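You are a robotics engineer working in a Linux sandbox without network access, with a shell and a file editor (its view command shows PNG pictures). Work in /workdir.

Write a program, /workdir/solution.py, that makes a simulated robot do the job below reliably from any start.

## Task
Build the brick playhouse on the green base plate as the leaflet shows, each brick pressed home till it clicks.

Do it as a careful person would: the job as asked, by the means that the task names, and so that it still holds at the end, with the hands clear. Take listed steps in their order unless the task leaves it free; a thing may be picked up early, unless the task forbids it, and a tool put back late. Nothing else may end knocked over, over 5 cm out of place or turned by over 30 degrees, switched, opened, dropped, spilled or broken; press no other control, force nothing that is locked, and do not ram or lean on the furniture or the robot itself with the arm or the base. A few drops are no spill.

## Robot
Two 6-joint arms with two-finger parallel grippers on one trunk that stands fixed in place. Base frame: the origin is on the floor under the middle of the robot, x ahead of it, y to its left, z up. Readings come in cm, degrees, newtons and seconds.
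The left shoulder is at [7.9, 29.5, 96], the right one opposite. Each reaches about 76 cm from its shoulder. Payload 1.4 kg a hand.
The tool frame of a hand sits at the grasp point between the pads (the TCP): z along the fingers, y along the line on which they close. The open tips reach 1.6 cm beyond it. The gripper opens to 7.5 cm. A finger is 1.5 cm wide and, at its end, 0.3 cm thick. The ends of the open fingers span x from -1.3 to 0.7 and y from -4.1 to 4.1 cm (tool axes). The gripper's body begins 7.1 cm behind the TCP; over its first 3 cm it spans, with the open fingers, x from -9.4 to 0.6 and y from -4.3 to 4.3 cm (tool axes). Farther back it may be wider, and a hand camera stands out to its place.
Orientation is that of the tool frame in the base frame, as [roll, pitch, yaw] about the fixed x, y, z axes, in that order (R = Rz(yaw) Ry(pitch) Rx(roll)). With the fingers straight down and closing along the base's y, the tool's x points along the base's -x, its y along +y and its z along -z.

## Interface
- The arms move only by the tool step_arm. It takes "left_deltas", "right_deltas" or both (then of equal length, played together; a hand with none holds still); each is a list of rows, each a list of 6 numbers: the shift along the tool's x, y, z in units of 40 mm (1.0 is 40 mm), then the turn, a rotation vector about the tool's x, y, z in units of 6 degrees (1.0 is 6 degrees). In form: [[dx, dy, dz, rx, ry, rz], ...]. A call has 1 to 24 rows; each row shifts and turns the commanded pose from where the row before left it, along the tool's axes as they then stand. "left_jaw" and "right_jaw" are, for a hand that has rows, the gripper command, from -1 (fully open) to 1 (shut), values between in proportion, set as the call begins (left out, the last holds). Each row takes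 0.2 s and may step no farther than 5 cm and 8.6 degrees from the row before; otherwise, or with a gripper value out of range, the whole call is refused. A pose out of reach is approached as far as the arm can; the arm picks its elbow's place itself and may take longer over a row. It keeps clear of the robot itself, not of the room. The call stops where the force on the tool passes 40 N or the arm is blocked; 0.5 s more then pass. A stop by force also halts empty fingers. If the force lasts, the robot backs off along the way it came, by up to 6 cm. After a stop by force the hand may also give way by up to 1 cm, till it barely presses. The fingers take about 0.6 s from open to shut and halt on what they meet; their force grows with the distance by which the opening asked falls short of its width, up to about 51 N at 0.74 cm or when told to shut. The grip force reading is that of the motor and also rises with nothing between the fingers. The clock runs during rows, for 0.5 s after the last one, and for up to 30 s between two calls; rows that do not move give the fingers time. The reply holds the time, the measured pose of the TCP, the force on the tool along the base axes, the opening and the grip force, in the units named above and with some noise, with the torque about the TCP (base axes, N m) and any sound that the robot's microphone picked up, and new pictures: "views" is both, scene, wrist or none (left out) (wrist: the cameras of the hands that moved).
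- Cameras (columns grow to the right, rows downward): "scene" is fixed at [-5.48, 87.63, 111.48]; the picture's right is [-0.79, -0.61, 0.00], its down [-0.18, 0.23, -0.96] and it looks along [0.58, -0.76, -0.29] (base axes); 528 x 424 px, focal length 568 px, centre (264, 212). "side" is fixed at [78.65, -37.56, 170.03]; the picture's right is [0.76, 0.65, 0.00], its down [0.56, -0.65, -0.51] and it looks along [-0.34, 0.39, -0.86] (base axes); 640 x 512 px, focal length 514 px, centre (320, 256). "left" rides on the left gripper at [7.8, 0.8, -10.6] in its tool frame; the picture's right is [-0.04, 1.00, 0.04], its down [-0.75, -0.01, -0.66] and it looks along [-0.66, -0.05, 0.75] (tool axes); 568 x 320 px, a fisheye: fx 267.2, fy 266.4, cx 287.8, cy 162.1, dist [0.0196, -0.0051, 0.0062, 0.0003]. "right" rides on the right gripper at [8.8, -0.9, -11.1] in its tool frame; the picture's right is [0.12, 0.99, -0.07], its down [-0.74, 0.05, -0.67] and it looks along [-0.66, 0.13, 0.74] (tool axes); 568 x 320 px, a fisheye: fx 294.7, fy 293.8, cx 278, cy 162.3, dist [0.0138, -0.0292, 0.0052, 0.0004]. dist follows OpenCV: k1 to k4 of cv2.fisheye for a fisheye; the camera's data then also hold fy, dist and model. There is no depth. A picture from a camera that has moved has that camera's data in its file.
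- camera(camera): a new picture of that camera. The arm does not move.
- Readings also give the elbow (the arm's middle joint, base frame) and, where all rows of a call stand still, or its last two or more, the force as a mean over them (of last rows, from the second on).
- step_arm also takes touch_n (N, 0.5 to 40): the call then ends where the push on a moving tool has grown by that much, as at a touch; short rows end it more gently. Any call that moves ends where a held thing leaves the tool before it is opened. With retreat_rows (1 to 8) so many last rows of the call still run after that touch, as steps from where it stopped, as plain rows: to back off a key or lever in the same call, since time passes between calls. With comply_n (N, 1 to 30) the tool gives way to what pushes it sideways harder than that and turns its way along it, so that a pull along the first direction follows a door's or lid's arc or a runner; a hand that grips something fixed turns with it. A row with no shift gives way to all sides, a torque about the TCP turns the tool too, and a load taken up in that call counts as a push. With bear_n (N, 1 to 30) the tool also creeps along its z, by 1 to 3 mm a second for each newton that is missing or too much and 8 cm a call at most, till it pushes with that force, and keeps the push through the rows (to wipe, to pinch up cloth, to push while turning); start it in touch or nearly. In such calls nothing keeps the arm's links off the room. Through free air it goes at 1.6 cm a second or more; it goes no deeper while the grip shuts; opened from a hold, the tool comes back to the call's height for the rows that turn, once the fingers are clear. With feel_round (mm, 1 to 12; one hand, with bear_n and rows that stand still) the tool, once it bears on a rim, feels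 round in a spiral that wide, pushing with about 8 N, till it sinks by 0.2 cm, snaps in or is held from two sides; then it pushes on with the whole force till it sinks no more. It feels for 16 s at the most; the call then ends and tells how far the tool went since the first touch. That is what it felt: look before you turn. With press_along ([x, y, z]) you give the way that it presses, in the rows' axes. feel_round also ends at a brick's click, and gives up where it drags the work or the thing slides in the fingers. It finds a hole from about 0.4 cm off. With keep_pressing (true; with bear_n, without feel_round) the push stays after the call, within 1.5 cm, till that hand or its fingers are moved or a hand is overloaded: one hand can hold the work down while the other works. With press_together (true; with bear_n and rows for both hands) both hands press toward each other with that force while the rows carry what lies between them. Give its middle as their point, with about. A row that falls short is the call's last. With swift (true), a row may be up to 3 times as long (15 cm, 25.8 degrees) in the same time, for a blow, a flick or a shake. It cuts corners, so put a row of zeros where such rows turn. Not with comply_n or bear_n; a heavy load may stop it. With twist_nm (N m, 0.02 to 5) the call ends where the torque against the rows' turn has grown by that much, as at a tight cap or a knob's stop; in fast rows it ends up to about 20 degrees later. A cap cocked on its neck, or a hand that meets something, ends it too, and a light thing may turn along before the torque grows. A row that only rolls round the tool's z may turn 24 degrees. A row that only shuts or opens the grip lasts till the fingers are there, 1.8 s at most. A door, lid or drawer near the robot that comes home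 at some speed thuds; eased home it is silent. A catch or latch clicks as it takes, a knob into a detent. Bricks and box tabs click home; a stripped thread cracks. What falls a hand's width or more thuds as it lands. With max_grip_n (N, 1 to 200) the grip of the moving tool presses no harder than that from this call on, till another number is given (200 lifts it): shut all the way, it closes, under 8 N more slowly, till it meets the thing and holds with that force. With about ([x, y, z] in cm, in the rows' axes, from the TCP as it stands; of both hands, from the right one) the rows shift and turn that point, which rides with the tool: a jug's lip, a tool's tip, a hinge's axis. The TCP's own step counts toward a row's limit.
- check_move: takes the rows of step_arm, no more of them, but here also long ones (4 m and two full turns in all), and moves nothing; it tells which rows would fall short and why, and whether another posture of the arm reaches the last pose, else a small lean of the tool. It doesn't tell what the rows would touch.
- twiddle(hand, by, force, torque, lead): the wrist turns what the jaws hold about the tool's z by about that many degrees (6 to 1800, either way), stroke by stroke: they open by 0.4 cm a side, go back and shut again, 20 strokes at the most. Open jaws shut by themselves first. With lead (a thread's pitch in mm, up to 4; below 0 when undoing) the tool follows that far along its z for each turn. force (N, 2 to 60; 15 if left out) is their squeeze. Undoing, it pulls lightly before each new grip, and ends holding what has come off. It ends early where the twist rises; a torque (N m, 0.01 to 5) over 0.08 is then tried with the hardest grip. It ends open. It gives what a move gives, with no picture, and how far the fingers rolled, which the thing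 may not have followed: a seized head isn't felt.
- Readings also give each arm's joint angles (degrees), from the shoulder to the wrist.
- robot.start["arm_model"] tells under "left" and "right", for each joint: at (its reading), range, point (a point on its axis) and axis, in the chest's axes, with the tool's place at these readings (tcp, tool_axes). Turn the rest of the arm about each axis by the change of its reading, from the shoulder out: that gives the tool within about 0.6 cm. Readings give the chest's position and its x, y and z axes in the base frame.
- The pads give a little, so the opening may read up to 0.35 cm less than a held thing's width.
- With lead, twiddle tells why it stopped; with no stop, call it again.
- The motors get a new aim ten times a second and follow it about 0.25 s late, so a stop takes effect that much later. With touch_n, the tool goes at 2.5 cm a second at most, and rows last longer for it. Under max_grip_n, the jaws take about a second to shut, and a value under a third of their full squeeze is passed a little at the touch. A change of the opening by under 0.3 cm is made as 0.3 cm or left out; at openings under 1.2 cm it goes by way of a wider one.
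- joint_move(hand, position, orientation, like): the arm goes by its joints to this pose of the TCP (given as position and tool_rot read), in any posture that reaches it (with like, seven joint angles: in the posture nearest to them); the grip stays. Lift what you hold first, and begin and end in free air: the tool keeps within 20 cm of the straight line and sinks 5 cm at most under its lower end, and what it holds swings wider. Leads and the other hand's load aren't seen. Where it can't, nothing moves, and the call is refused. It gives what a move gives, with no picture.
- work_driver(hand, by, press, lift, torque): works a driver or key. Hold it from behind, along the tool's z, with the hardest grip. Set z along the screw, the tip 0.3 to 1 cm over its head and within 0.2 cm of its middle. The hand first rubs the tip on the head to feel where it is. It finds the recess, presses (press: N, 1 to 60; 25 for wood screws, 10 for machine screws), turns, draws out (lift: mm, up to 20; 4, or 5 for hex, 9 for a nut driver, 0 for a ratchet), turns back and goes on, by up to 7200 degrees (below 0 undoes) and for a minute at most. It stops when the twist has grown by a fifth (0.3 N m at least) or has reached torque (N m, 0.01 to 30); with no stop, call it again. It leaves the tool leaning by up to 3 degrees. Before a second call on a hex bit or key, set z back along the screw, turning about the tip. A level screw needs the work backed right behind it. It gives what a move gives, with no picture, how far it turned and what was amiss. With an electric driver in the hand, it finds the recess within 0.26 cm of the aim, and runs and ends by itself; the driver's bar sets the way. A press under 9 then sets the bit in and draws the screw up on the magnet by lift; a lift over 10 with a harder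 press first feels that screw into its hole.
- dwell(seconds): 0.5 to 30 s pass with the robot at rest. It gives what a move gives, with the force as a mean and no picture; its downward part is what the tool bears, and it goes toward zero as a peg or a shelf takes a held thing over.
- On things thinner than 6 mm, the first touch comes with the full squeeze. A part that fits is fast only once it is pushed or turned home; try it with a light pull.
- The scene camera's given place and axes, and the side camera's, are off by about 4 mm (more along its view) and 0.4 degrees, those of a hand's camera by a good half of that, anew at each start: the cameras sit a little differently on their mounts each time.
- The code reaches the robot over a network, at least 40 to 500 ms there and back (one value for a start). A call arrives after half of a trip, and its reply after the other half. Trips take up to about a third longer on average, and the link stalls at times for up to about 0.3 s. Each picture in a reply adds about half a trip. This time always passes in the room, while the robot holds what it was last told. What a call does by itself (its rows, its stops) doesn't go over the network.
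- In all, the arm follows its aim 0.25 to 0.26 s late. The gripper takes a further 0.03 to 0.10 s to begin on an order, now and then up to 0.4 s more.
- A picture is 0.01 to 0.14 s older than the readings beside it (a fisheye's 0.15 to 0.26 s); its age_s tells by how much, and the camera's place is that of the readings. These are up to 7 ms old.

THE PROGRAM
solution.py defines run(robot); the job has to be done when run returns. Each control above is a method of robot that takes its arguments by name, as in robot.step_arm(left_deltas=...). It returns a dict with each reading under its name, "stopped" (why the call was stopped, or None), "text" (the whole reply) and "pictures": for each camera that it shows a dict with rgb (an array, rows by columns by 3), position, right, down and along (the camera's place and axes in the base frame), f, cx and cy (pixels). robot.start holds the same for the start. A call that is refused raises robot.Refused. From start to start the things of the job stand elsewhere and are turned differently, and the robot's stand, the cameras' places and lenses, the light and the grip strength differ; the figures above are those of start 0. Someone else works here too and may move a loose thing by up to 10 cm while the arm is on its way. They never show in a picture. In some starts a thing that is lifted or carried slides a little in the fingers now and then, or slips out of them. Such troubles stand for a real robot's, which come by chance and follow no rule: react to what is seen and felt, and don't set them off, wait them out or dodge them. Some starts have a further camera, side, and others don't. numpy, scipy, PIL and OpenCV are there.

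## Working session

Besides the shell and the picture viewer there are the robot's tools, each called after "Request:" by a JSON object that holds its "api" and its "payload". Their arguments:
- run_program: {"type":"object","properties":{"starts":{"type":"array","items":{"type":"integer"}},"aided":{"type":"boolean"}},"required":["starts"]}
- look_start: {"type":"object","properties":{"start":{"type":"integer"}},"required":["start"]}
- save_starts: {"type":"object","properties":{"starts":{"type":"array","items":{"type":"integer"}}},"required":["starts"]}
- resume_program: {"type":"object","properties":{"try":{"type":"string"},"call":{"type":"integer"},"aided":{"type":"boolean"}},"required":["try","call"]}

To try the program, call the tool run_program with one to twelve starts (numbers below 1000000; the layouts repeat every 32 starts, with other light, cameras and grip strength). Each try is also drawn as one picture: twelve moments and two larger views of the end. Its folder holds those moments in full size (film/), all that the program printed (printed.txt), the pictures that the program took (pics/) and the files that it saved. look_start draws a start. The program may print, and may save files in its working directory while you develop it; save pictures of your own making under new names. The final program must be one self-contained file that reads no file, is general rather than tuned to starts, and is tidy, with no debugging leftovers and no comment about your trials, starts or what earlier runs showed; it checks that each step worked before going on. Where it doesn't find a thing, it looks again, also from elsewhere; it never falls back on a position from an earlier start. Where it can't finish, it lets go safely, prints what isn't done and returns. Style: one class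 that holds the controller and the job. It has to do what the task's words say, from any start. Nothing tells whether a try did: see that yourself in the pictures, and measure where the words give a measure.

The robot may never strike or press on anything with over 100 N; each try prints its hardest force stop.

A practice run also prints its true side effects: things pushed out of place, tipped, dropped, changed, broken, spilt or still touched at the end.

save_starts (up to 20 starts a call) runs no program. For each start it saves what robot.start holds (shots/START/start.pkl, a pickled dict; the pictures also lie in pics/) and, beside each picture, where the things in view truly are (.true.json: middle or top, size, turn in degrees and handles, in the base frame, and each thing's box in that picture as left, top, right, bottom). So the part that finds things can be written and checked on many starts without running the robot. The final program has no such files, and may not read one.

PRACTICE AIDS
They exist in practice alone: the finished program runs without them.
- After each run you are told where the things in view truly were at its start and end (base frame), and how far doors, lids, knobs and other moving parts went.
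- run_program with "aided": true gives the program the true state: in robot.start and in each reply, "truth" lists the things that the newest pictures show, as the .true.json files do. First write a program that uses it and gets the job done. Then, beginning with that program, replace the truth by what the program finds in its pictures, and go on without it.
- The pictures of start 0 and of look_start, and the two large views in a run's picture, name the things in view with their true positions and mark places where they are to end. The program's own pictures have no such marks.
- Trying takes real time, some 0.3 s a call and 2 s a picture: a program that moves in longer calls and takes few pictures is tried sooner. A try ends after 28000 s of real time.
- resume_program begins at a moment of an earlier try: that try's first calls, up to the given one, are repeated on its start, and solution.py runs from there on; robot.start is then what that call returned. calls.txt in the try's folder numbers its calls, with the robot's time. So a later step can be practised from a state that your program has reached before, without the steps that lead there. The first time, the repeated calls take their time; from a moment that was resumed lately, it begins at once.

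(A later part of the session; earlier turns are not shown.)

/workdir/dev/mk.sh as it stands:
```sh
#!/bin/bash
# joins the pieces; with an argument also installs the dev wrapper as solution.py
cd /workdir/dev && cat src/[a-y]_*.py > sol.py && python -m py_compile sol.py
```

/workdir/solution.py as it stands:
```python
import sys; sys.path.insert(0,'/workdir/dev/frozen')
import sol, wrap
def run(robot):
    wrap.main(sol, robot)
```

```bash
cd /workdir/dev && cat src/e_bricks.py src/f_plan.py
```

```text
# ---------------------------------------------------------------- finding loose bricks

def tones(tints, neutral):
    """How much warmer and how much greener some tints are than a neutral one."""
    red, green, blue = np.moveaxis(tints / neutral / (tints / neutral).sum(axis=-1, keepdims=True), -1, 0)
    return red - blue, green - 1 / 3


def palette_of(views, mat):
    """How the mat, the table and the yellow bricks look to one camera."""
    places = apply(mat.pose, grid(np.arange(-mat.half[0] - 5, mat.half[0], 0.6),
                                  np.arange(-mat.half[1] - 8, mat.half[1] + 8, 0.6), [0]))
    beyond = off_mat(mat, places)
    on, off = (np.vstack([sample(np.dstack([view.tint, view.light]), project(view, own))[in_sight(view, own, [])]
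                          for view in views]) for own in (places[beyond < -1.5], places[beyond > 2]))
    *tint, light = np.median(on, axis=0)
    warmth, green = tones(on[:, :3], tint)
    # The hues of yellow, orange and red shift together; they keep their distances.
    hues, choices = (green / np.maximum(warmth, 0.1))[warmth > 0.38], np.linspace(-0.07, 0.2, 55)
    support = sum(np.sqrt(np.exp(-((hues - choices[:, None] + less) / 0.03) ** 2).sum(axis=1)) for less in (0, 0.15, 0.39))
    return Record(tint=tint, light=light, wood=np.median(tones(off[:, :3], tint)[0]), yellow=choices[support.argmax()])


def colours_in(view, palette):
    """For each colour of brick, how much each pixel speaks for it (1) or against it (-1)."""
    (warmth, green), light = tones(view.tint, palette.tint), np.log(view.light / palette.light)
    warm, redder = (warmth - max(0.37, palette.wood + 0.1)) / 0.05, palette.yellow * warmth - green
    signs = {'yellow': [warm, warm + (redder + 0.005) / 0.012, (0.04 - redder) / 0.015],
             'orange': [warm, (redder - 0.025) / 0.015, (0.15 - redder) / 0.02],
             'red': [(warmth - 0.25) / 0.05, (redder - 0.12) / 0.03],
             'blue': [(-0.14 - warmth) / 0.05, (0.07 - green) / 0.03],
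             'grey': [(min(0.15, 0.035 + palette.wood / 2) - warmth) / 0.02, (warmth + 0.06) / 0.02,
                      (0.03 - np.abs(green)) / 0.01, (light - 0.27) / 0.1]}
    colours = {colour: np.clip(np.min(terms, axis=0), -1, 1).astype(np.float32) for colour, terms in signs.items()}
    unclaimed = np.max(list(colours.values()), axis=0) <= 0
    for colour, evidence in colours.items():
        evidence[ndimage.binary_fill_holes(evidence > 0) & (unclaimed if colour == 'grey' else evidence <= 0)] = 0.5
    return colours


def detail_at(view, points):
    """How well things at these points show: in pixels to the cm, and less where seen at a slant."""
    return pixels_per_cm(view, points) * np.clip(1.25 * unit(view.pose[:3, 3] - points)[..., 2], 0, 1)


def supports(mat, house, eye, point, radius):
    """What a part of that radius, seen in line with a point, may lie on: surfaces, and if they are surely level."""
    floor = shift(*point[:2], mat.pose[2, 3])
    beyond = float(off_mat(mat, point))
    found = [floor] * (beyond < 1) + [up(-MAT_THICKNESS) @ floor] * (beyond > 0)
    level = not -1 < beyond < radius + 0.5
    if not level:
        downhill = unit(off_mat(mat, point + 0.1 * np.eye(3)) - beyond)
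        found += [up(-0.4) @ floor @ turn(np.cross(Z, downhill), angle) for angle in (14, 28)]
    for part in house[::-1]:
        top = middle_of(part)[2] + part.kind.size[2] / 2 + STUD_HEIGHT
        over = eye + (point - eye) * (top + 0.7 - eye[2]) / (point[2] - eye[2])
        beside = float(outside(part.kind.body, apply(inv(part.pose), over[None] - (0.8 + STUD_HEIGHT) * Z))[0])
        if beside < radius:
            return found * (beside > 0) + [up(top - floor[2, 3]) @ floor, up(FLAT + STUD_HEIGHT) @ floor], False
    return found, level


def judge(view, part, result, evidence):
    """How well a fitted part explains the picture: about 0.8 where it is right."""
    inside = silhouette(view, part).view(np.uint8)
    width = 2 * int(0.2 * pixels_per_cm(view, middle_of(part))) + 7
    around = cv2.dilate(inside, np.ones((width, width))) > cv2.dilate(inside, np.ones((5, 5)))
    own = evidence[inside > 0]
    filled, spilt = (own > 0).sum() / ((own != 0).sum() + 1), (evidence[around] > 0).sum() / (around.sum() + 1)
    studs = (result.studs.sum() + 0.3) / (len(result.studs) + 0.5)
    share = 0.4 if len(part.kind.studs) else 1
    edges = (result.outline.sum() + share * result.inner.sum()) / (len(result.outline) + share * len(result.inner) + 1)
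    return 0.6 * edges + 0.22 * filled - 0.3 * spilt + 0.25 * studs


def fitted(view, kind, pose, axes, spread, evidence, blockers, rounds=2):
    """A part fitted from a pose that is in doubt by spread along and about the axes, with its score."""
    starts, found = [(pose, evidence, 0.45)], []
    if not len(kind.studs):
        # The sides of a tile may look like the mat, which makes its top pass for the whole of it.
        to_eye = unit(view.pose[:3, 3] - pose[:3, 3])
        starts += [(shift(step * to_eye * (1, 1, 0)) @ pose, None, 0.2) for step in (0, 0.3, 0.6)]
    for start, cue, reach in starts:
        part, moved = Record(kind=kind, pose=start), np.zeros(6)
        for window in (reach, 0.2)[:rounds]:
            result = fit(view, [part], shift(middle_of(part) - axes[:3, 3]) @ axes, spread, blockers, window, cue)
            if result is None:
                break
            part.pose, moved = result.motion @ part.pose, moved + result.step
        else:
            part.score = judge(view, part, result, evidence) - 0.004 * norm(moved[2:5] / spread[2:5]) ** 2
            found.append(part)
    return max(found, key=lambda part: part.score, default=None)


def share_seen(view, part, blockers):
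    """How much of a part is in sight; studs that it lies on do not count as hiding it."""
    return in_sight(view, apply(up(STUD_HEIGHT) @ part.pose, part.kind.edges[:, 0]), blockers, 0).mean()


def refine(view, kind, pose, level, evidence, blockers, rounds=1):
    """The loose part of a kind that fits the picture near a pose, or None."""
    spread = (0.7, 0.7, 0.25, 0.8, 0.8, 12) if level else (0.7, 0.7, 0.4, 10, 10, 12)
    part = fitted(view, kind, pose, np.eye(4), spread, evidence, blockers, rounds if level else 2)
    if part and part.score > 0.55 and kind.size[0] > FULL_GAP:
        slipped = [fitted(view, kind, part.pose @ shift(way * PITCH * X), np.eye(4), spread, evidence, blockers, 1)
                   for way in (1, -1)]
        part = max([part] + [other for other in slipped if other and other.score > part.score + 0.02],
                   key=lambda part: part.score)
    if part:
        part.level, part.score = level, part.score - 0.04 * round(lean(part.pose) / 100)
        part.seen = share_seen(view, part, blockers)
        part.detail = detail_at(view, middle_of(part)) * part.seen ** 2
    return part


def between_pads(kind, pose):
    """A part's pose in the tool frame once the pads have turned it square to themselves and centred it."""
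    closing = pose[1, :3]
    face = np.eye(3)[np.abs(closing).argmax()] * closing
    if kind.shape == 'round' and not face[2]:
        face = closing * (1, 1, 0)
    axis, middle = np.cross(pose[:3, :3] @ unit(face), Y), apply(pose, kind.hull.middle[None])[0]
    return shift(middle * (1, 0, 1)) @ turn(unit(axis), np.degrees(np.arcsin(norm(axis)))) @ shift(-middle) @ pose


def evidence_for(view, palette, kind, others):
    """Which pixels speak for a kind's colour and which against it, leaving out other parts of that colour."""
    evidence = colours_in(view, palette)[kind.colour] * view.open
    for part in others:
        if part.kind.colour == kind.colour:
            evidence[silhouette(view, part) & (evidence > 0)] = 0
    return evidence


def fit_held(view, held, palette, house):
    """The held part as a picture shows it: where it was, unless another place between the pads is clearly better."""
    view = Record(**{**vars(view), 'open': past_hand(view, held.width + 0.7)})
    evidence = evidence_for(view, palette, held.kind, house[1:])
    wobble = 1.5 if held.kind is WINDOW and held.width < 2 else 0.05     # a fingertip may sink into the opening
    spin = 8 if held.kind is ROUND else wobble

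    def fit_from(pose, doubt, handicap):
        part = fitted(view, held.kind, view.tool @ pose, view.tool, (doubt, 0.2, doubt, wobble, 12 * doubt ** 1.5, spin),
                      evidence, house[1:], 1 + (doubt > 0.2)) or Record(score=0, pose=view.tool @ pose)
        step, ray = (part.pose - view.tool @ held.pose)[:3, 3], unit((part.pose - view.pose)[:3, 3])
        if held.doubt < 0.1 and abs(step @ ray) > 0.2 + 2 * norm(np.cross(step, ray)):
            handicap += 0.1                              # a leap along the line of sight is rather a slip of the fit
        return Record(score=part.score - handicap, pose=inv(view.tool) @ part.pose)

    found = [fit_from(held.pose, held.doubt, 0), fit_from(held.pose, 0.5, 0.025)]
    if max(part.score for part in found) < held.score - 0.05:
        found += [fit_from(shift(x, 0, z + 1) @ turn(Y, pitch) @ up(-1) @ held.pose, 0.5, 0.11)
                  for x, z, pitch in grid((-0.7, 0, 0.7), (-0.3, 0.4), (-16, 0, 16))]
    return max(found, key=lambda part: part.score)


def identify(view, pixel, evidence, kinds, mat, house, blockers):
    """The part that best explains a patch of colour round a pixel, or None."""
    point, found = on_level(view, pixel, mat.pose[2, 3] + 0.7), []
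    for downs in (slice(0, 1), slice(1, None)):
        guesses = []
        for kind in kinds:
            (surfaces, level), own = supports(mat, house, view.pose[:3, 3], point, kind.body.radius), []
            for surface, down in itertools.product(surfaces, kind.downs[downs]):
                if abs(down[2]) == 1 or lean(surface) < 1:
                    yaws = np.arange(0, 360 / (kind.symmetry if abs(down[2]) == 1 else 1), 36 / kind.body.radius)
                    poses = surface @ turn(Z, yaws) @ resting(kind, down)
                    middle = apply(poses[0], kind.body.middle[None])[0]
                    poses = shift(on_level(view, pixel, middle[2]) - middle) @ poses
                    poses, gains = slide_onto(view, evidence[kind.colour], kind, poses, 0.85 * kind.body.radius)
                    other = np.argmax(poses[:, :3, :3].reshape(-1, 9) @ poses[0, :3, :3].ravel() < 2.7)
                    own += [Record(gain=gains[n], kind=kind, pose=poses[n], level=level) for n in {0, other}]
            guesses += sorted(own, key=lambda guess: -guess.gain)[:4]
        for guess in guesses:
            if guess.gain > max(0.55 * max(guess.gain for guess in guesses), 1.2):
                found.append(refine(view, guess.kind, guess.pose, guess.level, evidence[guess.kind.colour], blockers))
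        found = [part for part in found if part]
        if any(part.score > 0.78 for part in found):
            break
    for part in sorted(found, key=lambda part: -part.score)[:3 * all(part.score < 0.72 for part in found)]:
        found += filter(None, [refine(view, part.kind, part.pose, False, evidence[part.kind.colour], blockers)])
    return max(found, key=lambda part: part.score, default=None)


def find_bricks(view, palette, mat, house, carried, known, kinds):
    """The loose parts as they are after this picture: the known ones checked, and new ones added."""
    colours, kept, unsure = colours_in(view, palette), [], []
    places = on_level(view, np.moveaxis(np.indices(view.light.shape)[::-1], 0, -1), mat.pose[2, 3] + 0.7)
    scales, ahead = pixels_per_cm(view, places), (places - mat.pose[:3, 3]) @ mat.pose[:3, 0]
    wanted = (off_mat(mat, places) < 16) & (np.abs(ahead) < mat.half[0] + 6) & (detail_at(view, places) > 6.5)
    wanted &= off_leaflet(mat, places) > 1
    free = view.open & (off_leaflet(mat, places) > -0.5)

    def claim(part):
        free[cv2.dilate(silhouette(view, part).view(np.uint8), np.ones((3, 3))) > 0] = False

    def admit(part, least):
        if part and part.score > least:
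            claim(part)
            rivals = [other for other in kept if part_clearance([other], middle_of(part)) < 0.3]
            apart = part_clearance(fixed[1:], middle_of(part)) > 0.2 and off_leaflet(mat, middle_of(part)) > 0.7
            if apart and part.seen > 0.5 and all(part.score > rival.score for rival in rivals):
                kept[:] = [other for other in kept if not any(other is rival for rival in rivals)] + [part]

    fixed = house + carried
    for part in fixed[1:]:
        claim(part)
    for old in sorted(known, key=lambda part: -pixels_per_cm(view, middle_of(part))):
        seen = share_seen(view, old, fixed + kept)
        detail = detail_at(view, middle_of(old)) * seen ** 2
        if seen > 0.6 and detail > min(0.8 * old.detail, 10):
            new = refine(view, old.kind, old.pose, old.level, colours[old.kind.colour] * free, fixed + kept, 2)
            if not new or new.score < (0.76 if detail < 1.4 * old.detail else 0.86):
                unsure.append(new)
                continue
            old = new
        kept.append(old)
        claim(old)
    for colour in sorted({kind.colour for kind in kinds}, reverse=True):
        tried = np.zeros_like(free)
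        for _ in range(8):
            mask = cv2.morphologyEx(((colours[colour] > 0) & free).view(np.uint8), cv2.MORPH_CLOSE, np.ones((3, 3)))
            depth = cv2.distanceTransform(mask, cv2.DIST_L2, 3) / scales * (wanted & ~tried)
            _, deepest, _, pixel = cv2.minMaxLoc(depth)
            if deepest < 0.5:
                break
            family = ('yellow', 'orange') if colour in ('yellow', 'orange') else (colour,)
            part = identify(view, pixel, {name: colours[name] * free for name in family},
                            [kind for kind in kinds if kind.colour in family], mat, house, fixed + kept)
            tried |= norm(places - places[pixel[::-1]]) < 2.5
            admit(part, 0.5)
    for part in unsure:
        admit(part, 0.62)
    return kept


# ---------------------------------------------------------------- keeping clear

TRUNK = solid(grid((-20, 17), (-44, 44), (78.5, 86))), solid(grid((-20, 9), (-35, 35), (80, 100)))


def off_trunk(points):
    return np.minimum(*(outside(body, points) for body in TRUNK))


def room_clearance(mat, points):
    """How far points are from the mat, the table, the leaflet and the robot's trunk."""
    height = points[..., 2] - mat.pose[2, 3]
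    ground = np.minimum(height + MAT_THICKNESS, np.maximum(height, off_mat(mat, points)))
    return np.minimum(ground, np.minimum(off_leaflet(mat, points), off_trunk(points)))


def part_clearance(parts, points, limit=3.0):
    """How far points are from the nearest of the parts, up to a limit."""
    flat = points.reshape(-1, 3)
    least = np.full(len(flat), limit)
    low = np.flatnonzero(flat[:, 2] < max([middle_of(p)[2] + p.kind.hull.radius + limit for p in parts], default=0))
    for part in parts:
        near = low[norm(flat[low] - middle_of(part)) < part.kind.hull.radius + limit]
        least[near] = np.minimum(least[near], outside(part.kind.hull, apply(inv(part.pose), flat[near])))
    return least.reshape(points.shape[:-1])


def joint_path(hand, poses):
    """Poses along the way through the given ones, with each joint turning evenly between them."""
    joints = np.clip(joints_for(hand, np.array(poses)), JOINT_LOW - 3, JOINT_HIGH + 3)
    path = [joints[:1]]
    for a, b in zip(joints, joints[1:]):
        count = int((np.abs(b - a) / (4, 5, 5, 7, 7, 7)).max()) + 1
        path.append(np.linspace(a, b, count + 1)[1:] if norm(b - a) > 0.01 else joints[:0])
    return tool_pose(hand, np.vstack(path + [joints[-1:]]))


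def ahead_of_trunk(poses, gap):
    """The poses, each moved ahead or up by as little as keeps the hand clear of the robot's trunk."""
    steps = shift(np.array([size * way for size in np.arange(0, 2, 0.2) for way in (X, Z)]))
    poses, points = poses.copy(), hand_points(round(gap), 2)
    for index in np.flatnonzero(off_trunk(apply(poses, points)).min(axis=1) < 0.1):
        moved = steps @ poses[index]
        poses[index] = moved[np.minimum(off_trunk(apply(moved, points)).min(axis=1), 0.25).argmax()]
    return poses


def raised(hand, pose, height, inwards):
    """The pose at no less than a height, drawn towards the shoulder till it is in reach."""
    back = unit((SHOULDER[hand] - pose[:3, 3]) * (1, 1, 0))
    poses = shift(np.outer(inwards + np.arange(0, 24.0), back) + max(height - pose[2, 3], 0) * Z) @ pose
    return poses[np.argmax(np.minimum(slack(hand, poses), 0))]


def routes(hand, start, goal):
    """Ways from start to goal: the direct one, and others that go up, across and down."""
    yield joint_path(hand, [start, goal])
    low, high = sorted((start[2, 3], goal[2, 3]))
    for height, inwards in itertools.product((low + 4, high, high + 3, high + 7, high + 12, high + 18), (0, 8, -8)):
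        out, back = ([end, raised(hand, end, min(height, end[2, 3] + 5), min(inwards / 3, 0)),
                      raised(hand, end, height, inwards)] for end in (start, goal))
        yield joint_path(hand, out + back[::-1])


def rows_through(poses, stride):
    """The rows of step_arm that lead from the first pose through the others."""
    rows, pose = [], poses[0]
    for goal in poses[1:]:
        step = step_of(inv(pose) @ goal)
        count = int(max(norm(step[:3]) / stride, norm(step[3:]) / 8.3)) + 1
        stages = pose @ nudge(np.outer(np.arange(count + 1) / count, step))
        rows += (step_of(inv(stages[:-1]) @ stages[1:]) / (4, 4, 4, 6, 6, 6)).tolist()
        pose = goal
    return rows
```

```bash
cd /workdir/dev && cat src/g_grips.py src/m_plan.py src/p_site.py
```

```text
# ---------------------------------------------------------------- grips

NEVER, DEAD_END, SLIDE, REGRIP = 1000.0, 100.0, 7.0, 3.0     # what plans cost, on the scale of hand_costs
PINCH = 3 * PITCH + 2 * STUD_RADIUS                          # the width of a line of four studs
FINGER_RIM = np.array([(x, 0, z) for z, *ends, _ in FINGER_CUTS[[0, 3]] for x in ends])
HAND_CORNERS = np.vstack([FINGER_RIM, grid((-10.3, 0.6), (-5.5, 5.5), [-5.3]), PALM, WRIST[-8:]])


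def tool_axes(closing, pointing):
    pose = np.eye(4)
    pose[:3, :3] = np.transpose([np.cross(closing, pointing), closing, pointing])
    return pose


def pinches_of(kind):
    """Tool poses, in the frame of a part that is too long for the fingers, that pinch a line of four of its studs."""
    poses = []
    for closing, pitch, stud in itertools.product((X, Y, -X, -Y), range(-30, 31, 10), kind.studs):
        middle, length = stud - STUD_HEIGHT * Z + np.abs(closing) * PITCH / 2, abs(kind.size @ closing)
        if length > FULL_GAP and round(abs(middle @ closing) / PITCH) in (0, round(length / PITCH / 2) - 3):
            pose = tool_axes(closing, -Z) @ turn(Y, pitch) @ up(-TIP)
            lowest = apply(pose, FINGER_RIM)[:, 2].min()
            poses.append(shift(middle - lowest * Z + max(pitch / 40, -0.3) * np.cross(Z, closing)) @ pose)
    return np.array(poses)


def grips_of(kind):
    """The ways to hold a part: tool poses in its frame, the widths held, and what speaks against each."""
    found = [(pose, PINCH, 6) for pose in pinches_of(kind)]
    for closing in (X, Y, Z):
        on_studs, by_lip = closing[2] == 1, closing[0] == 1 and kind.shape == 'slope'
        size = kind.size * (1, 1, FLAT / BRICK if by_lip else 1)
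        width = size @ closing + on_studs * STUD_HEIGHT
        if width > 6 or on_studs and size[2] == FLAT:
            continue
        middle = kind.studs[len(kind.studs) // 2] * (1, 1, 0.5) if on_studs else size * Z / 2
        for angle, flip in itertools.product(np.arange(0, 360, 11.25), (1, -1)):
            pointing = turn(closing, angle)[:3, :3] @ np.roll(closing, 1)
            pose = tool_axes(flip * closing, pointing) @ up(-TIP)
            deep = (np.abs(pointing) - 0.001 * size).argmax()
            down = np.eye(3)[deep] * np.sign(pointing[deep])
            aside = np.cross(down, closing)
            spare = 0.06 if on_studs else 0.17 if size[deep] < 1 else 0.42 * size[deep]
            depth = min(size[deep] / 2 - spare - (apply(pose, FINGER_RIM[:2]) @ down).max(), 0.7)
            depth *= np.abs(pointing[deep]) > 0.72 or size[deep] < 1
            depth -= (middle - size * Z / 2) @ down
            end = np.abs(aside) @ size / 2 - 0.9
            others = np.unique((kind.studs - middle) @ aside) if on_studs else (end, -end)
            variants = [(0, 0, 0)] + [(0, -0.35, 1.5)] * bool(0.4 < spare < 1)
            variants += [(along, 0, 1.5) for along in others if abs(along) > 0.5]
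            found += [(shift(middle + along * aside + (depth + deeper) * down) @ pose, width,
                       cost + 3 * (on_studs or by_lip) + 1.5 * closing[1] * (kind is WINDOW))
                      for along, deeper, cost in variants]
    poses, widths, costs = map(np.array, zip(*found))
    return Record(poses=poses, widths=widths, costs=costs)


GRIPS = {kind.name: grips_of(kind) for kind in KINDS}


def fit_to_press(kind, grips):
    """Which grips hold a part near its middle, from above, with the fingertips short of its underside."""
    rim, any_way = apply(grips, FINGER_RIM), kind is not SLOPE and kind.size[0] < FULL_GAP
    return ((rim[..., 2].min(axis=-1) > -0.03) & (norm(rim[..., :2, :2].mean(axis=-2)) < 0.55 + 0.1 * kind.body.radius)
            & (lean(grips) > 144) & (any_way | (np.abs(grips[..., 1, 1]) > 0.9)))


def set_down(kind, rests, grips):
    """For each rest and grip: how the part is tipped as it is let go, to keep the hand off the ground, and the cost.

    It is tipped only so far that it still falls onto its rest.
    """
    angles = np.array([0, 11.5, -11.5, 56, -56])
    tipped, further = (rests[:, None, None] @ turn(grips[:, None, :3, 1], angles + more * np.sign(angles)) for more in (0, 7))
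    heights = np.array([apply(poses, kind.body.corners)[..., 2] for poses in (tipped, further)])
    falls_back = np.diff(heights.mean(axis=-1) - heights.min(axis=-1), axis=0)[0] >= 0
    tipped = up(-heights[0].min(axis=-1)) @ tipped
    clear = apply(tipped @ grips[:, None], HAND_CORNERS)[..., 2].min(axis=-1) > 0.05
    costs = np.where(clear & falls_back, (angles / 11) ** 2, NEVER)
    rest, grip = np.indices(costs.shape[:2])
    return inv(rests[:, None]) @ tipped[rest, grip, costs.argmin(axis=-1)], costs.min(axis=-1)


def hand_costs(hand, errors, mat, poses):
    """What speaks against each tool pose: a slant, a joint near its end, the leaflet close by."""
    slant = 180 - lean(poses)
    costs = np.full(slant.shape, NEVER)
    usable = (slant < 58) & (norm(poses[..., :3, 3] - 24 * poses[..., :3, 2] - SHOULDER[hand]) < 60)
    if usable.any():
        readings = reading_for(hand, poses[usable], errors, 1)
        spare = slack(hand, readings)
        room = np.minimum(off_leaflet(mat, apply(poses[usable], HAND_CORNERS)) - 0.3,
                          off_trunk(apply(readings, HAND_CORNERS))).min(axis=1)
        costs[usable] = ((slant[usable] / 28) ** 2 + np.maximum(1 - spare / 18, 0) ** 2 + np.exp(-room)
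                         + 1.5 * np.maximum(1 - spare / 7, 0) + NEVER * ((spare < 0) | (room < 0.1)))
    return np.minimum(costs, NEVER)


def flat_view(poses, allowed=0.35):
    """What speaks against tool poses that have the hand's camera low over the ground."""
    return 12 * np.maximum(-poses[..., 2, 0] - allowed, 0)


def ground_under(mat, part):
    """The mat, moved up or down so that the part, as it was seen, rests on it or on the table."""
    lowest = apply(part.pose, part.kind.hull.corners)[:, 2].min() - mat.pose[2, 3]
    on_table = off_mat(mat, middle_of(part)) > (-1 if askew(part) else 0.5)
    return Record(pose=up(min(lowest + on_table * MAT_THICKNESS, 1)) @ mat.pose, half=mat.half)


def askew(part):
    return np.abs(part.pose[2, :3]).max() < np.cos(np.radians(5))


def elbow_room(ground, parts, poses, widths):
    """How far the hand, a little open, keeps from the parts at each pose; below zero if it meets anything."""
    room = np.empty(len(poses))
    for width in set(widths):
        points = apply(poses[widths == width], hand_points(round(width + 0.6, 1)))
        above = room_clearance(ground, points)
        above = np.minimum(above[:, :16].min(axis=1) * 10 + 1, above[:, 16:].min(axis=1) * 3)
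        room[widths == width] = np.minimum(part_clearance(parts, points).min(axis=1), above)
    return room


def tightness(room):
    return np.where(room < 0, NEVER, 4 * np.exp(-np.abs(room) / 0.35))


def opening(width, more=1.6):
    """The gap of fingers that are open round something; in a pinch they have to fit between the studs."""
    return min(width + (0.36 if width == PINCH else more), FULL_GAP)


def way_out(pose):
    """The way up that slides the fingers along what lies between them."""
    return unit(Z - pose[2, 1] * pose[:3, 1])

    # ------------------------------------------------------------ planning

    def costs(self, hand, poses):
        """What speaks against each pose of a hand; also, that something has gone wrong there before."""
        failures = sum(alike(attempt.pose, poses) for attempt in self.failed if attempt.hand == hand)
        return hand_costs(hand, self.errors[hand], self.mat, poses) + REGRIP * failures

    def seat_costs(self, hand, place, plate, grips, widths):
        """For each grip, the cost of pressing the part home with it, and the way round that goes with that."""
        turns = turn(Z, np.arange(0, 360, 360 / place.kind.symmetry))
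        poses = (plate @ place.pose @ turns)[:, None] @ grips
        costs = (self.costs(hand, poses) + self.costs(hand, up(3) @ poses)) + NEVER * ~fit_to_press(place.kind, grips)
        costs += ((180 - lean(grips)) / 24) ** 4 + flat_view(grips, 0.15) * (1 + (place.kind is TILE))
        usable = costs < NEVER
        beside = [p for p in self.built if p.pose[2, 3] + p.kind.size[2] > place.pose[2, 3] + 0.1]
        room = elbow_room(self.mat, standing(plate, beside)[1:] + self.loose, poses[usable],
                          np.broadcast_to(widths, usable.shape)[usable])
        costs[usable] += tightness(room)
        return costs.min(axis=0), turns[costs.argmin(axis=0)]

    def free_spots(self, corners, leaving):
        """Poses on the mat where a part with these corners lies clear: some handy for either arm, some for both."""
        depth, width = self.mat.half - 2
        spots = apply(self.mat.pose, grid(np.arange(-depth, depth, 1.5), np.arange(-width, width, 1.5), [0]))
        left, right = (np.abs(norm((spots - SHOULDER[hand])[:, :2]) - 36) for hand in SIDE)
        parts = [part for part in self.house() + self.loose if part is not leaving]
        foot = grid(*(np.linspace(-half, half, int(half) + 3) for half in np.abs(corners).max(axis=0)[:2]), [0.5])
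        found = []
        for yaw in range(0, 180, 20):
            points, chosen = spots[:, None] + apply(turn(Z, yaw), foot), []
            room = np.min([part_clearance(parts, points, 6), part_clearance(self.keep_free, points, 7.5) - 1.5,
                           -3 * off_mat(self.mat, points)], axis=(0, 2))
            cramped = sum(norm(spots - pose[:3, 3]) < 2.5 for pose in self.cramped if round(heading(pose[:3, 0])) % 180 == yaw)
            for away in (left, right, np.maximum(left, right)) * 3:
                cost = (away / 10) ** 2 + 6 * np.exp(-room / 1.5) + 20 * cramped + NEVER * (room < 0.9)
                cost += 3 * sum(norm(spots - spot) < 4 for spot in chosen)
                if cost.min() < NEVER:
                    chosen.append(spots[cost.argmin()])
            found += [shift(spot) @ turn(Z, yaw + more) for spot in chosen for more in (0, 180)]
        if not found:
            raise RuntimeError('there is no free place on the mat')
        return np.array(found)

    def outlook(self, place, plate, part=None):
        """What is still to be paid on the way to a seat: from each grip, and from each place to put the part by."""
        kind, grips = place.kind, GRIPS[place.kind.name]
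        upright = lean((part or self.carried()[0]).pose) < 45
        downs = [-Z] if upright else [-Z] + [side * down for down in (X, Y) for side in (1, -1)
                                             if kind.shape != 'slope' or side * down[0] >= 0]
        rests = np.array([resting(kind, down) for down in downs])
        tips, tipping = set_down(kind, rests, grips.poses)
        rest, grip = np.nonzero(tipping < NEVER)
        spots = self.free_spots(np.vstack(apply(rests, kind.body.corners)), part)[:, None]
        putting, taking, direct = {}, {}, {}
        for hand in SIDE:
            costs = np.full((len(spots), *tipping.shape), NEVER)
            costs[:, rest, grip] = self.costs(hand, spots @ (rests[rest] @ tips[rest, grip] @ grips.poses[grip]))
            putting[hand] = costs + tipping
            taking[hand] = costs + NEVER * tipping + grips.costs + flat_view(rests[:, None] @ grips.poses)
            direct[hand] = self.seat_costs(hand, place, plate, grips.poses, grips.widths)[0]
        onward = direct
        for _ in range(5):
            from_stop = REGRIP + np.min([taking[hand] + onward[hand] for hand in SIDE], axis=(0, 3), initial=DEAD_END)
            by_stop = {hand: (putting[hand] + from_stop[..., None]).min(axis=(0, 1)) for hand in SIDE}
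            onward = {hand: np.minimum(direct[hand], by_stop[hand]) for hand in SIDE}
        return Record(onward=onward, by_stop=by_stop, spots=spots, rests=rests, from_stop=from_stop)

    def best_grip(self, part, onward=None, last=None):
        """The best way to pick a part up, given what each grip costs from there on; last is kept if nearly as good.

        Where no grip is in reach, the fingers may come at another slant, or at a skew and turn the part as they close.
        """
        grips, options = GRIPS[part.kind.name], []
        others = [other for other in self.house() + self.loose if other is not part]
        tips = apply(part.pose @ grips.poses, TIP * Z[None])[:, 0]
        for skew, pitch, hand in itertools.product((0, 20, -20, 40, -40), (0, 5.6), SIDE):
            if options and hand == 'left' and min(option.cost for option in options) < DEAD_END / 3 + (skew / 8) ** 2:
                break
            poses = shift(tips) @ turn(Z, skew) @ shift(-tips) @ part.pose @ grips.poses @ up(TIP) @ turn(Y, pitch) @ up(-TIP)
            spans = (grips.widths + 2 * abs(np.sin(np.radians(skew)))) / np.cos(np.radians(skew))
            costs = np.maximum(self.costs(hand, poses), self.costs(hand, up(3) @ poses)) + grips.costs + (skew / 8) ** 2
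            costs += NEVER * ((grips.widths == PINCH) & (skew != 0))
            costs += flat_view(poses) * (1 if part.level else 3) + (onward[hand] if onward else 0)
            room, usable = np.zeros(len(costs)), costs < NEVER
            room[usable] = elbow_room(ground_under(self.mat, part), others, poses[usable], spans[usable])
            costs += tightness(room) - (alike(last.pose, poses) if last and last.hand == hand else 0)
            index = costs.argmin()
            options.append(Record(hand=hand, cost=costs[index], width=grips.widths[index], span=spans[index],
                                  room=room[index], pose=poses[index] @ up(-self.longer.get(hand, 0))))
        return min(options, key=lambda option: option.cost)

    # ------------------------------------------------------------ where to build

    def site_costs(self, sites):
        """What it would cost to build the house with the plate at each of these poses."""
        pitches = turn(Z, [[0], [180]]) @ turn(Y, np.array([-34, -22, -11, 0, 11, 22, 34]))
        grips = pitches.reshape(-1, 4, 4) @ FINGERS_DOWN @ up(-TIP)
        tips = np.array([shift(HOUSE[n].pose[:3, 3] + rise * Z)
                         for n, rise in ((1, 0.5), (4, 2), (6, 2), (2, 0.5), (13, 4), (14, 4), (17, 4))])
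        fetching = []
        for hand in SIDE:
            seats = 2 * self.costs(hand, sites[:, None, None] @ tips[:, None] @ grips).min(axis=2)
            away = np.array([norm((middle_of(part) - SHOULDER[hand])[:2]) for part in self.loose])
            fetching.append(np.minimum(seats, 60)[..., None] + (REGRIP + 1) * np.clip((away - 48) / 10, 0, 1))
        return np.min(fetching, axis=0).mean(axis=1).sum(axis=1)

    def slides_to(self, sites):
        """The plate's poses on the way to each site, either way round, and which loose bricks lie in that way."""
        shares = np.linspace(0, 1, 9)
        angles = (heading(sites[:, :3, 0]) - heading(self.plate[:3, 0]) + 90) % 180 - 90
        ways = (shift((sites - self.plate)[:, None, :3, 3] * (1, 1, 0) * shares[:, None]) @ self.plate
                @ turn(Z, np.outer(angles, shares)))
        room = [outside(PLATE.body, apply(inv(ways), apply(part.pose, part.kind.edges[::5, 0])) * (1, 1, 0)).min(axis=2)
                for part in self.loose]
        return ways, (np.reshape(room, (-1, len(sites), 9)) < 0.5 + 0.9 * shares ** 2)[..., 1:].any(axis=2).T

    def best_pinch(self, way):
        """The best hand and grip on the plate's studs for sliding it along a way, and their cost."""
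        grips, options = pinches_of(PLATE), []
        for hand in SIDE:
            costs = self.costs(hand, np.array([way[0], up(3) @ way[0], way[4], way[-1]])[:, None] @ grips).sum(axis=0) / 2
            usable = costs < NEVER / 2
            room = part_clearance(self.loose, apply(way[::4, None] @ grips[usable], hand_points(6, 2)))
            costs[usable] += tightness(room.min(axis=(0, 2), initial=3) - 0.5)
            costs += norm(grips[:, :2, 3]) / 20
            options.append(Record(hand=hand, grip=grips[costs.argmin()], cost=costs.min()))
        return min(options, key=lambda option: option.cost)

    def choose_site(self):
        """Where to build: where the plate lies, unless the arms reach another place on the mat much better."""
        depth, width = self.mat.half
        spots = apply(self.mat.pose, grid(np.arange(7 - depth, depth - 7, 2.5), np.arange(-16, 17, 4), [0]))
        sites = (shift(spots)[:, None] @ turn(Z, heading(self.mat.pose[:3, 0]) + np.arange(0, 360, 18))).reshape(-1, 4, 4)
        sites = sites[off_mat(self.mat, apply(sites, PLATE.body.corners)).max(axis=1) < -0.5]
        ways, blocking = self.slides_to(sites)
        costs = self.site_costs(sites) + SLIDE + norm((sites - self.plate)[:, :2, 3]) / 5
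        costs += blocking @ [REGRIP + self.best_grip(part).cost for part in self.loose]
        here = self.plate @ turn(Z, [0, 180])
        best = min(zip(self.site_costs(here), here), key=lambda option: option[0])
        for index in np.argsort(costs)[:40]:
            if costs[index] < best[0] - 1:
                option = costs[index] + self.best_pinch(ways[index]).cost, sites[index]
                best = min(best, option, key=lambda option: option[0])
        return best[1]

    def set_plate(self):
        """Takes the next step in bringing the plate to a good site. Tells whether it is there."""
        if self.site is None:
            self.site = self.choose_site()
        (way,), (blocking,) = self.slides_to(self.site[None])
        self.keep_free = [Record(kind=PLATE, pose=pose) for pose in way]
        if self.held:
            self.put_by(self.site)
        elif norm((way[-1] - way[0])[:2, 3]) < 2.5 and way[-1, :3, 0] @ way[0, :3, 0] > 0.97:
            self.keep_free = []
            self.plate = self.plate @ turn(Z, 180 * (self.plate[:3, 0] @ self.site[:3, 0] < 0))
            return True
        elif blocking.any():
            self.move_aside(min(itertools.compress(self.loose, blocking),
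                                key=lambda part: self.best_grip(part).cost), self.site)
        else:
            self.slide_plate(way)
        return False

    def slide_plate(self, way):
        """Pinches a line of the plate's studs and leads it along a way."""
        pinch = self.best_pinch(way)
        if pinch.cost > DEAD_END:
            self.site = None
            raise RuntimeError('there is no way to grip the base plate')
        hand, grip = pinch.hand, pinch.grip
        self.attempt = Record(hand=hand, pose=way[0] @ grip)
        self.travel(hand, up(2.5) @ way[0] @ grip, opening(PINCH))
        plate = self.sight_house(self.picture(hand))
        if not alike(plate, way[0]):
            self.site = None
            raise RuntimeError('the base plate has been moved')
        self.touches += 1
        self.reach_between_studs(hand, plate @ grip)
        self.play(hand, [], gap=PINCH - 1, pause=2)
        if abs(self.gap(hand) - PINCH + 0.1) < 0.3:
            self.push(hand, way[1:] @ inv(way[0]) @ self.tool(hand), TIP * Z, -3 * Z, stride=1, pause=1)
        self.follow(hand, [self.tool(hand)])
        self.plate = way[norm((way @ grip - self.tool(hand))[:, :2, 3]).argmin()]
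        self.let_go(hand, self.gap(hand) + 0.42)
        self.scan(self.look_at(self.plate[:3, 3], 24, hand=hand))
        if alike(self.plate, way[0]):
            raise RuntimeError('the base plate has not come along')
```

```bash
cd /workdir/dev && sh mk.sh; awk 'length>120{print FILENAME":"FNR": "$0}' src/*.py
```

```text
src/c_vision.py:208:                   studs=stud_strength * np.exp(-0.5 * (norm(misses[count:].reshape(-1, 2)) / max(0.9, scale / 16)) ** 2))
src/d_find.py:58:     slips = (shift(grid(range(-3, 4), range(-3, 4), [0]) * PITCH)[:, None] @ turn(Z, [0, 90, 180, 270])).reshape(-1, 4, 4)
src/d_find.py:66:         surprise = np.minimum(norm(change[:, :2]), 4 + norm(change[:, :2]) / 10) + norm(change[:, 3:]) / (4 if seats else 20)
src/e_bricks.py:22:     support = sum(np.sqrt(np.exp(-((hues - choices[:, None] + less) / 0.03) ** 2).sum(axis=1)) for less in (0, 0.15, 0.39))
src/e_bricks.py:147:         part = fitted(view, held.kind, view.tool @ pose, view.tool, (doubt, 0.2, doubt, wobble, 12 * doubt ** 1.5, spin),
src/g_grips.py:76:     tipped, further = (rests[:, None, None] @ turn(grips[:, None, :3, 1], angles + more * np.sign(angles)) for more in (0, 7))
src/k_moves.py:79:         aims = ahead_of_trunk(reading_for(hand, np.array(poses), self.errors[hand]), options.get('gap') or self.gap(hand))
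src/l_look.py:42:         blockers, enough = self.loose + self.carried() + standing(self.plate, self.unpressed)[1:], 6 if self.built else 12
src/l_look.py:98:         self.area = apply(self.mat.pose, grid(np.arange(-depth - 5, depth, step), np.arange(-width - 12, width + 12, step), [1]))
src/l_look.py:124:         kinds, house = [kind for kind in KINDS if kind.name in self.needed()], standing(view.pose @ view.plate, self.built)
src/m_plan.py:34:             cramped = sum(norm(spots - pose[:3, 3]) < 2.5 for pose in self.cramped if round(heading(pose[:3, 0])) % 180 == yaw)
src/m_plan.py:80:             poses = shift(tips) @ turn(Z, skew) @ shift(-tips) @ part.pose @ grips.poses @ up(TIP) @ turn(Y, pitch) @ up(-TIP)
src/n_hands.py:68:         joints = joints_for(hand, np.array([self.aim[hand], reading_for(hand, goal, self.errors[hand]), self.reading(hand)]))
src/n_hands.py:122:         An outlook leaves out what stands round a stop; where that spoils its best ones, a new outlook is made without them.
src/n_hands.py:134:                 stop = Record(kind=self.held.kind, pose=stops[index], level=True, score=0.8, detail=0, tip=tips[index[1], 0])
src/n_hands.py:135:                 room = elbow_room(ground, self.house() + self.loose, poses[index][None], np.array([self.held.width + 1]))
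src/o_build.py:15:         return Record(goal=goal, miss=miss, aside=asides[0], least=norm(asides).min(), twist=step_of(tool @ inv(goal))[3:])
src/o_build.py:105:         Fingertips that open against the studs beside it would take the plate along, so they rise with no grip on either.
src/o_build.py:178:         self.push(hand, self.leading(hand, press.pose), press.tip, -np.outer((0, 2, force, force, force, 0), Z), stride=1)
src/o_build.py:183:         """The last brick as a picture shows it, and how far its top is out of place: across the line of sight, and upward."""
src/o_build.py:213:         if landing.presses == 5 or not self.clicked() and off > (0.55 if landing.presses < 2 or landing.pulled else 0.33):
src/p_site.py:31:             costs = self.costs(hand, np.array([way[0], up(3) @ way[0], way[4], way[-1]])[:, None] @ grips).sum(axis=0) / 2
src/p_site.py:43:         sites = (shift(spots)[:, None] @ turn(Z, heading(self.mat.pose[:3, 0]) + np.arange(0, 360, 18))).reshape(-1, 4, 4)
src/q_job.py:21:             self.make_way(part, middle_of(part) if outlook.from_stop.min() < DEAD_END else (self.plate @ place.pose)[:3, 3])
src/q_job.py:24:         """Deals with the nearest thing that may keep a hand with a part from a point: moves it, or finds it is not there."""
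```

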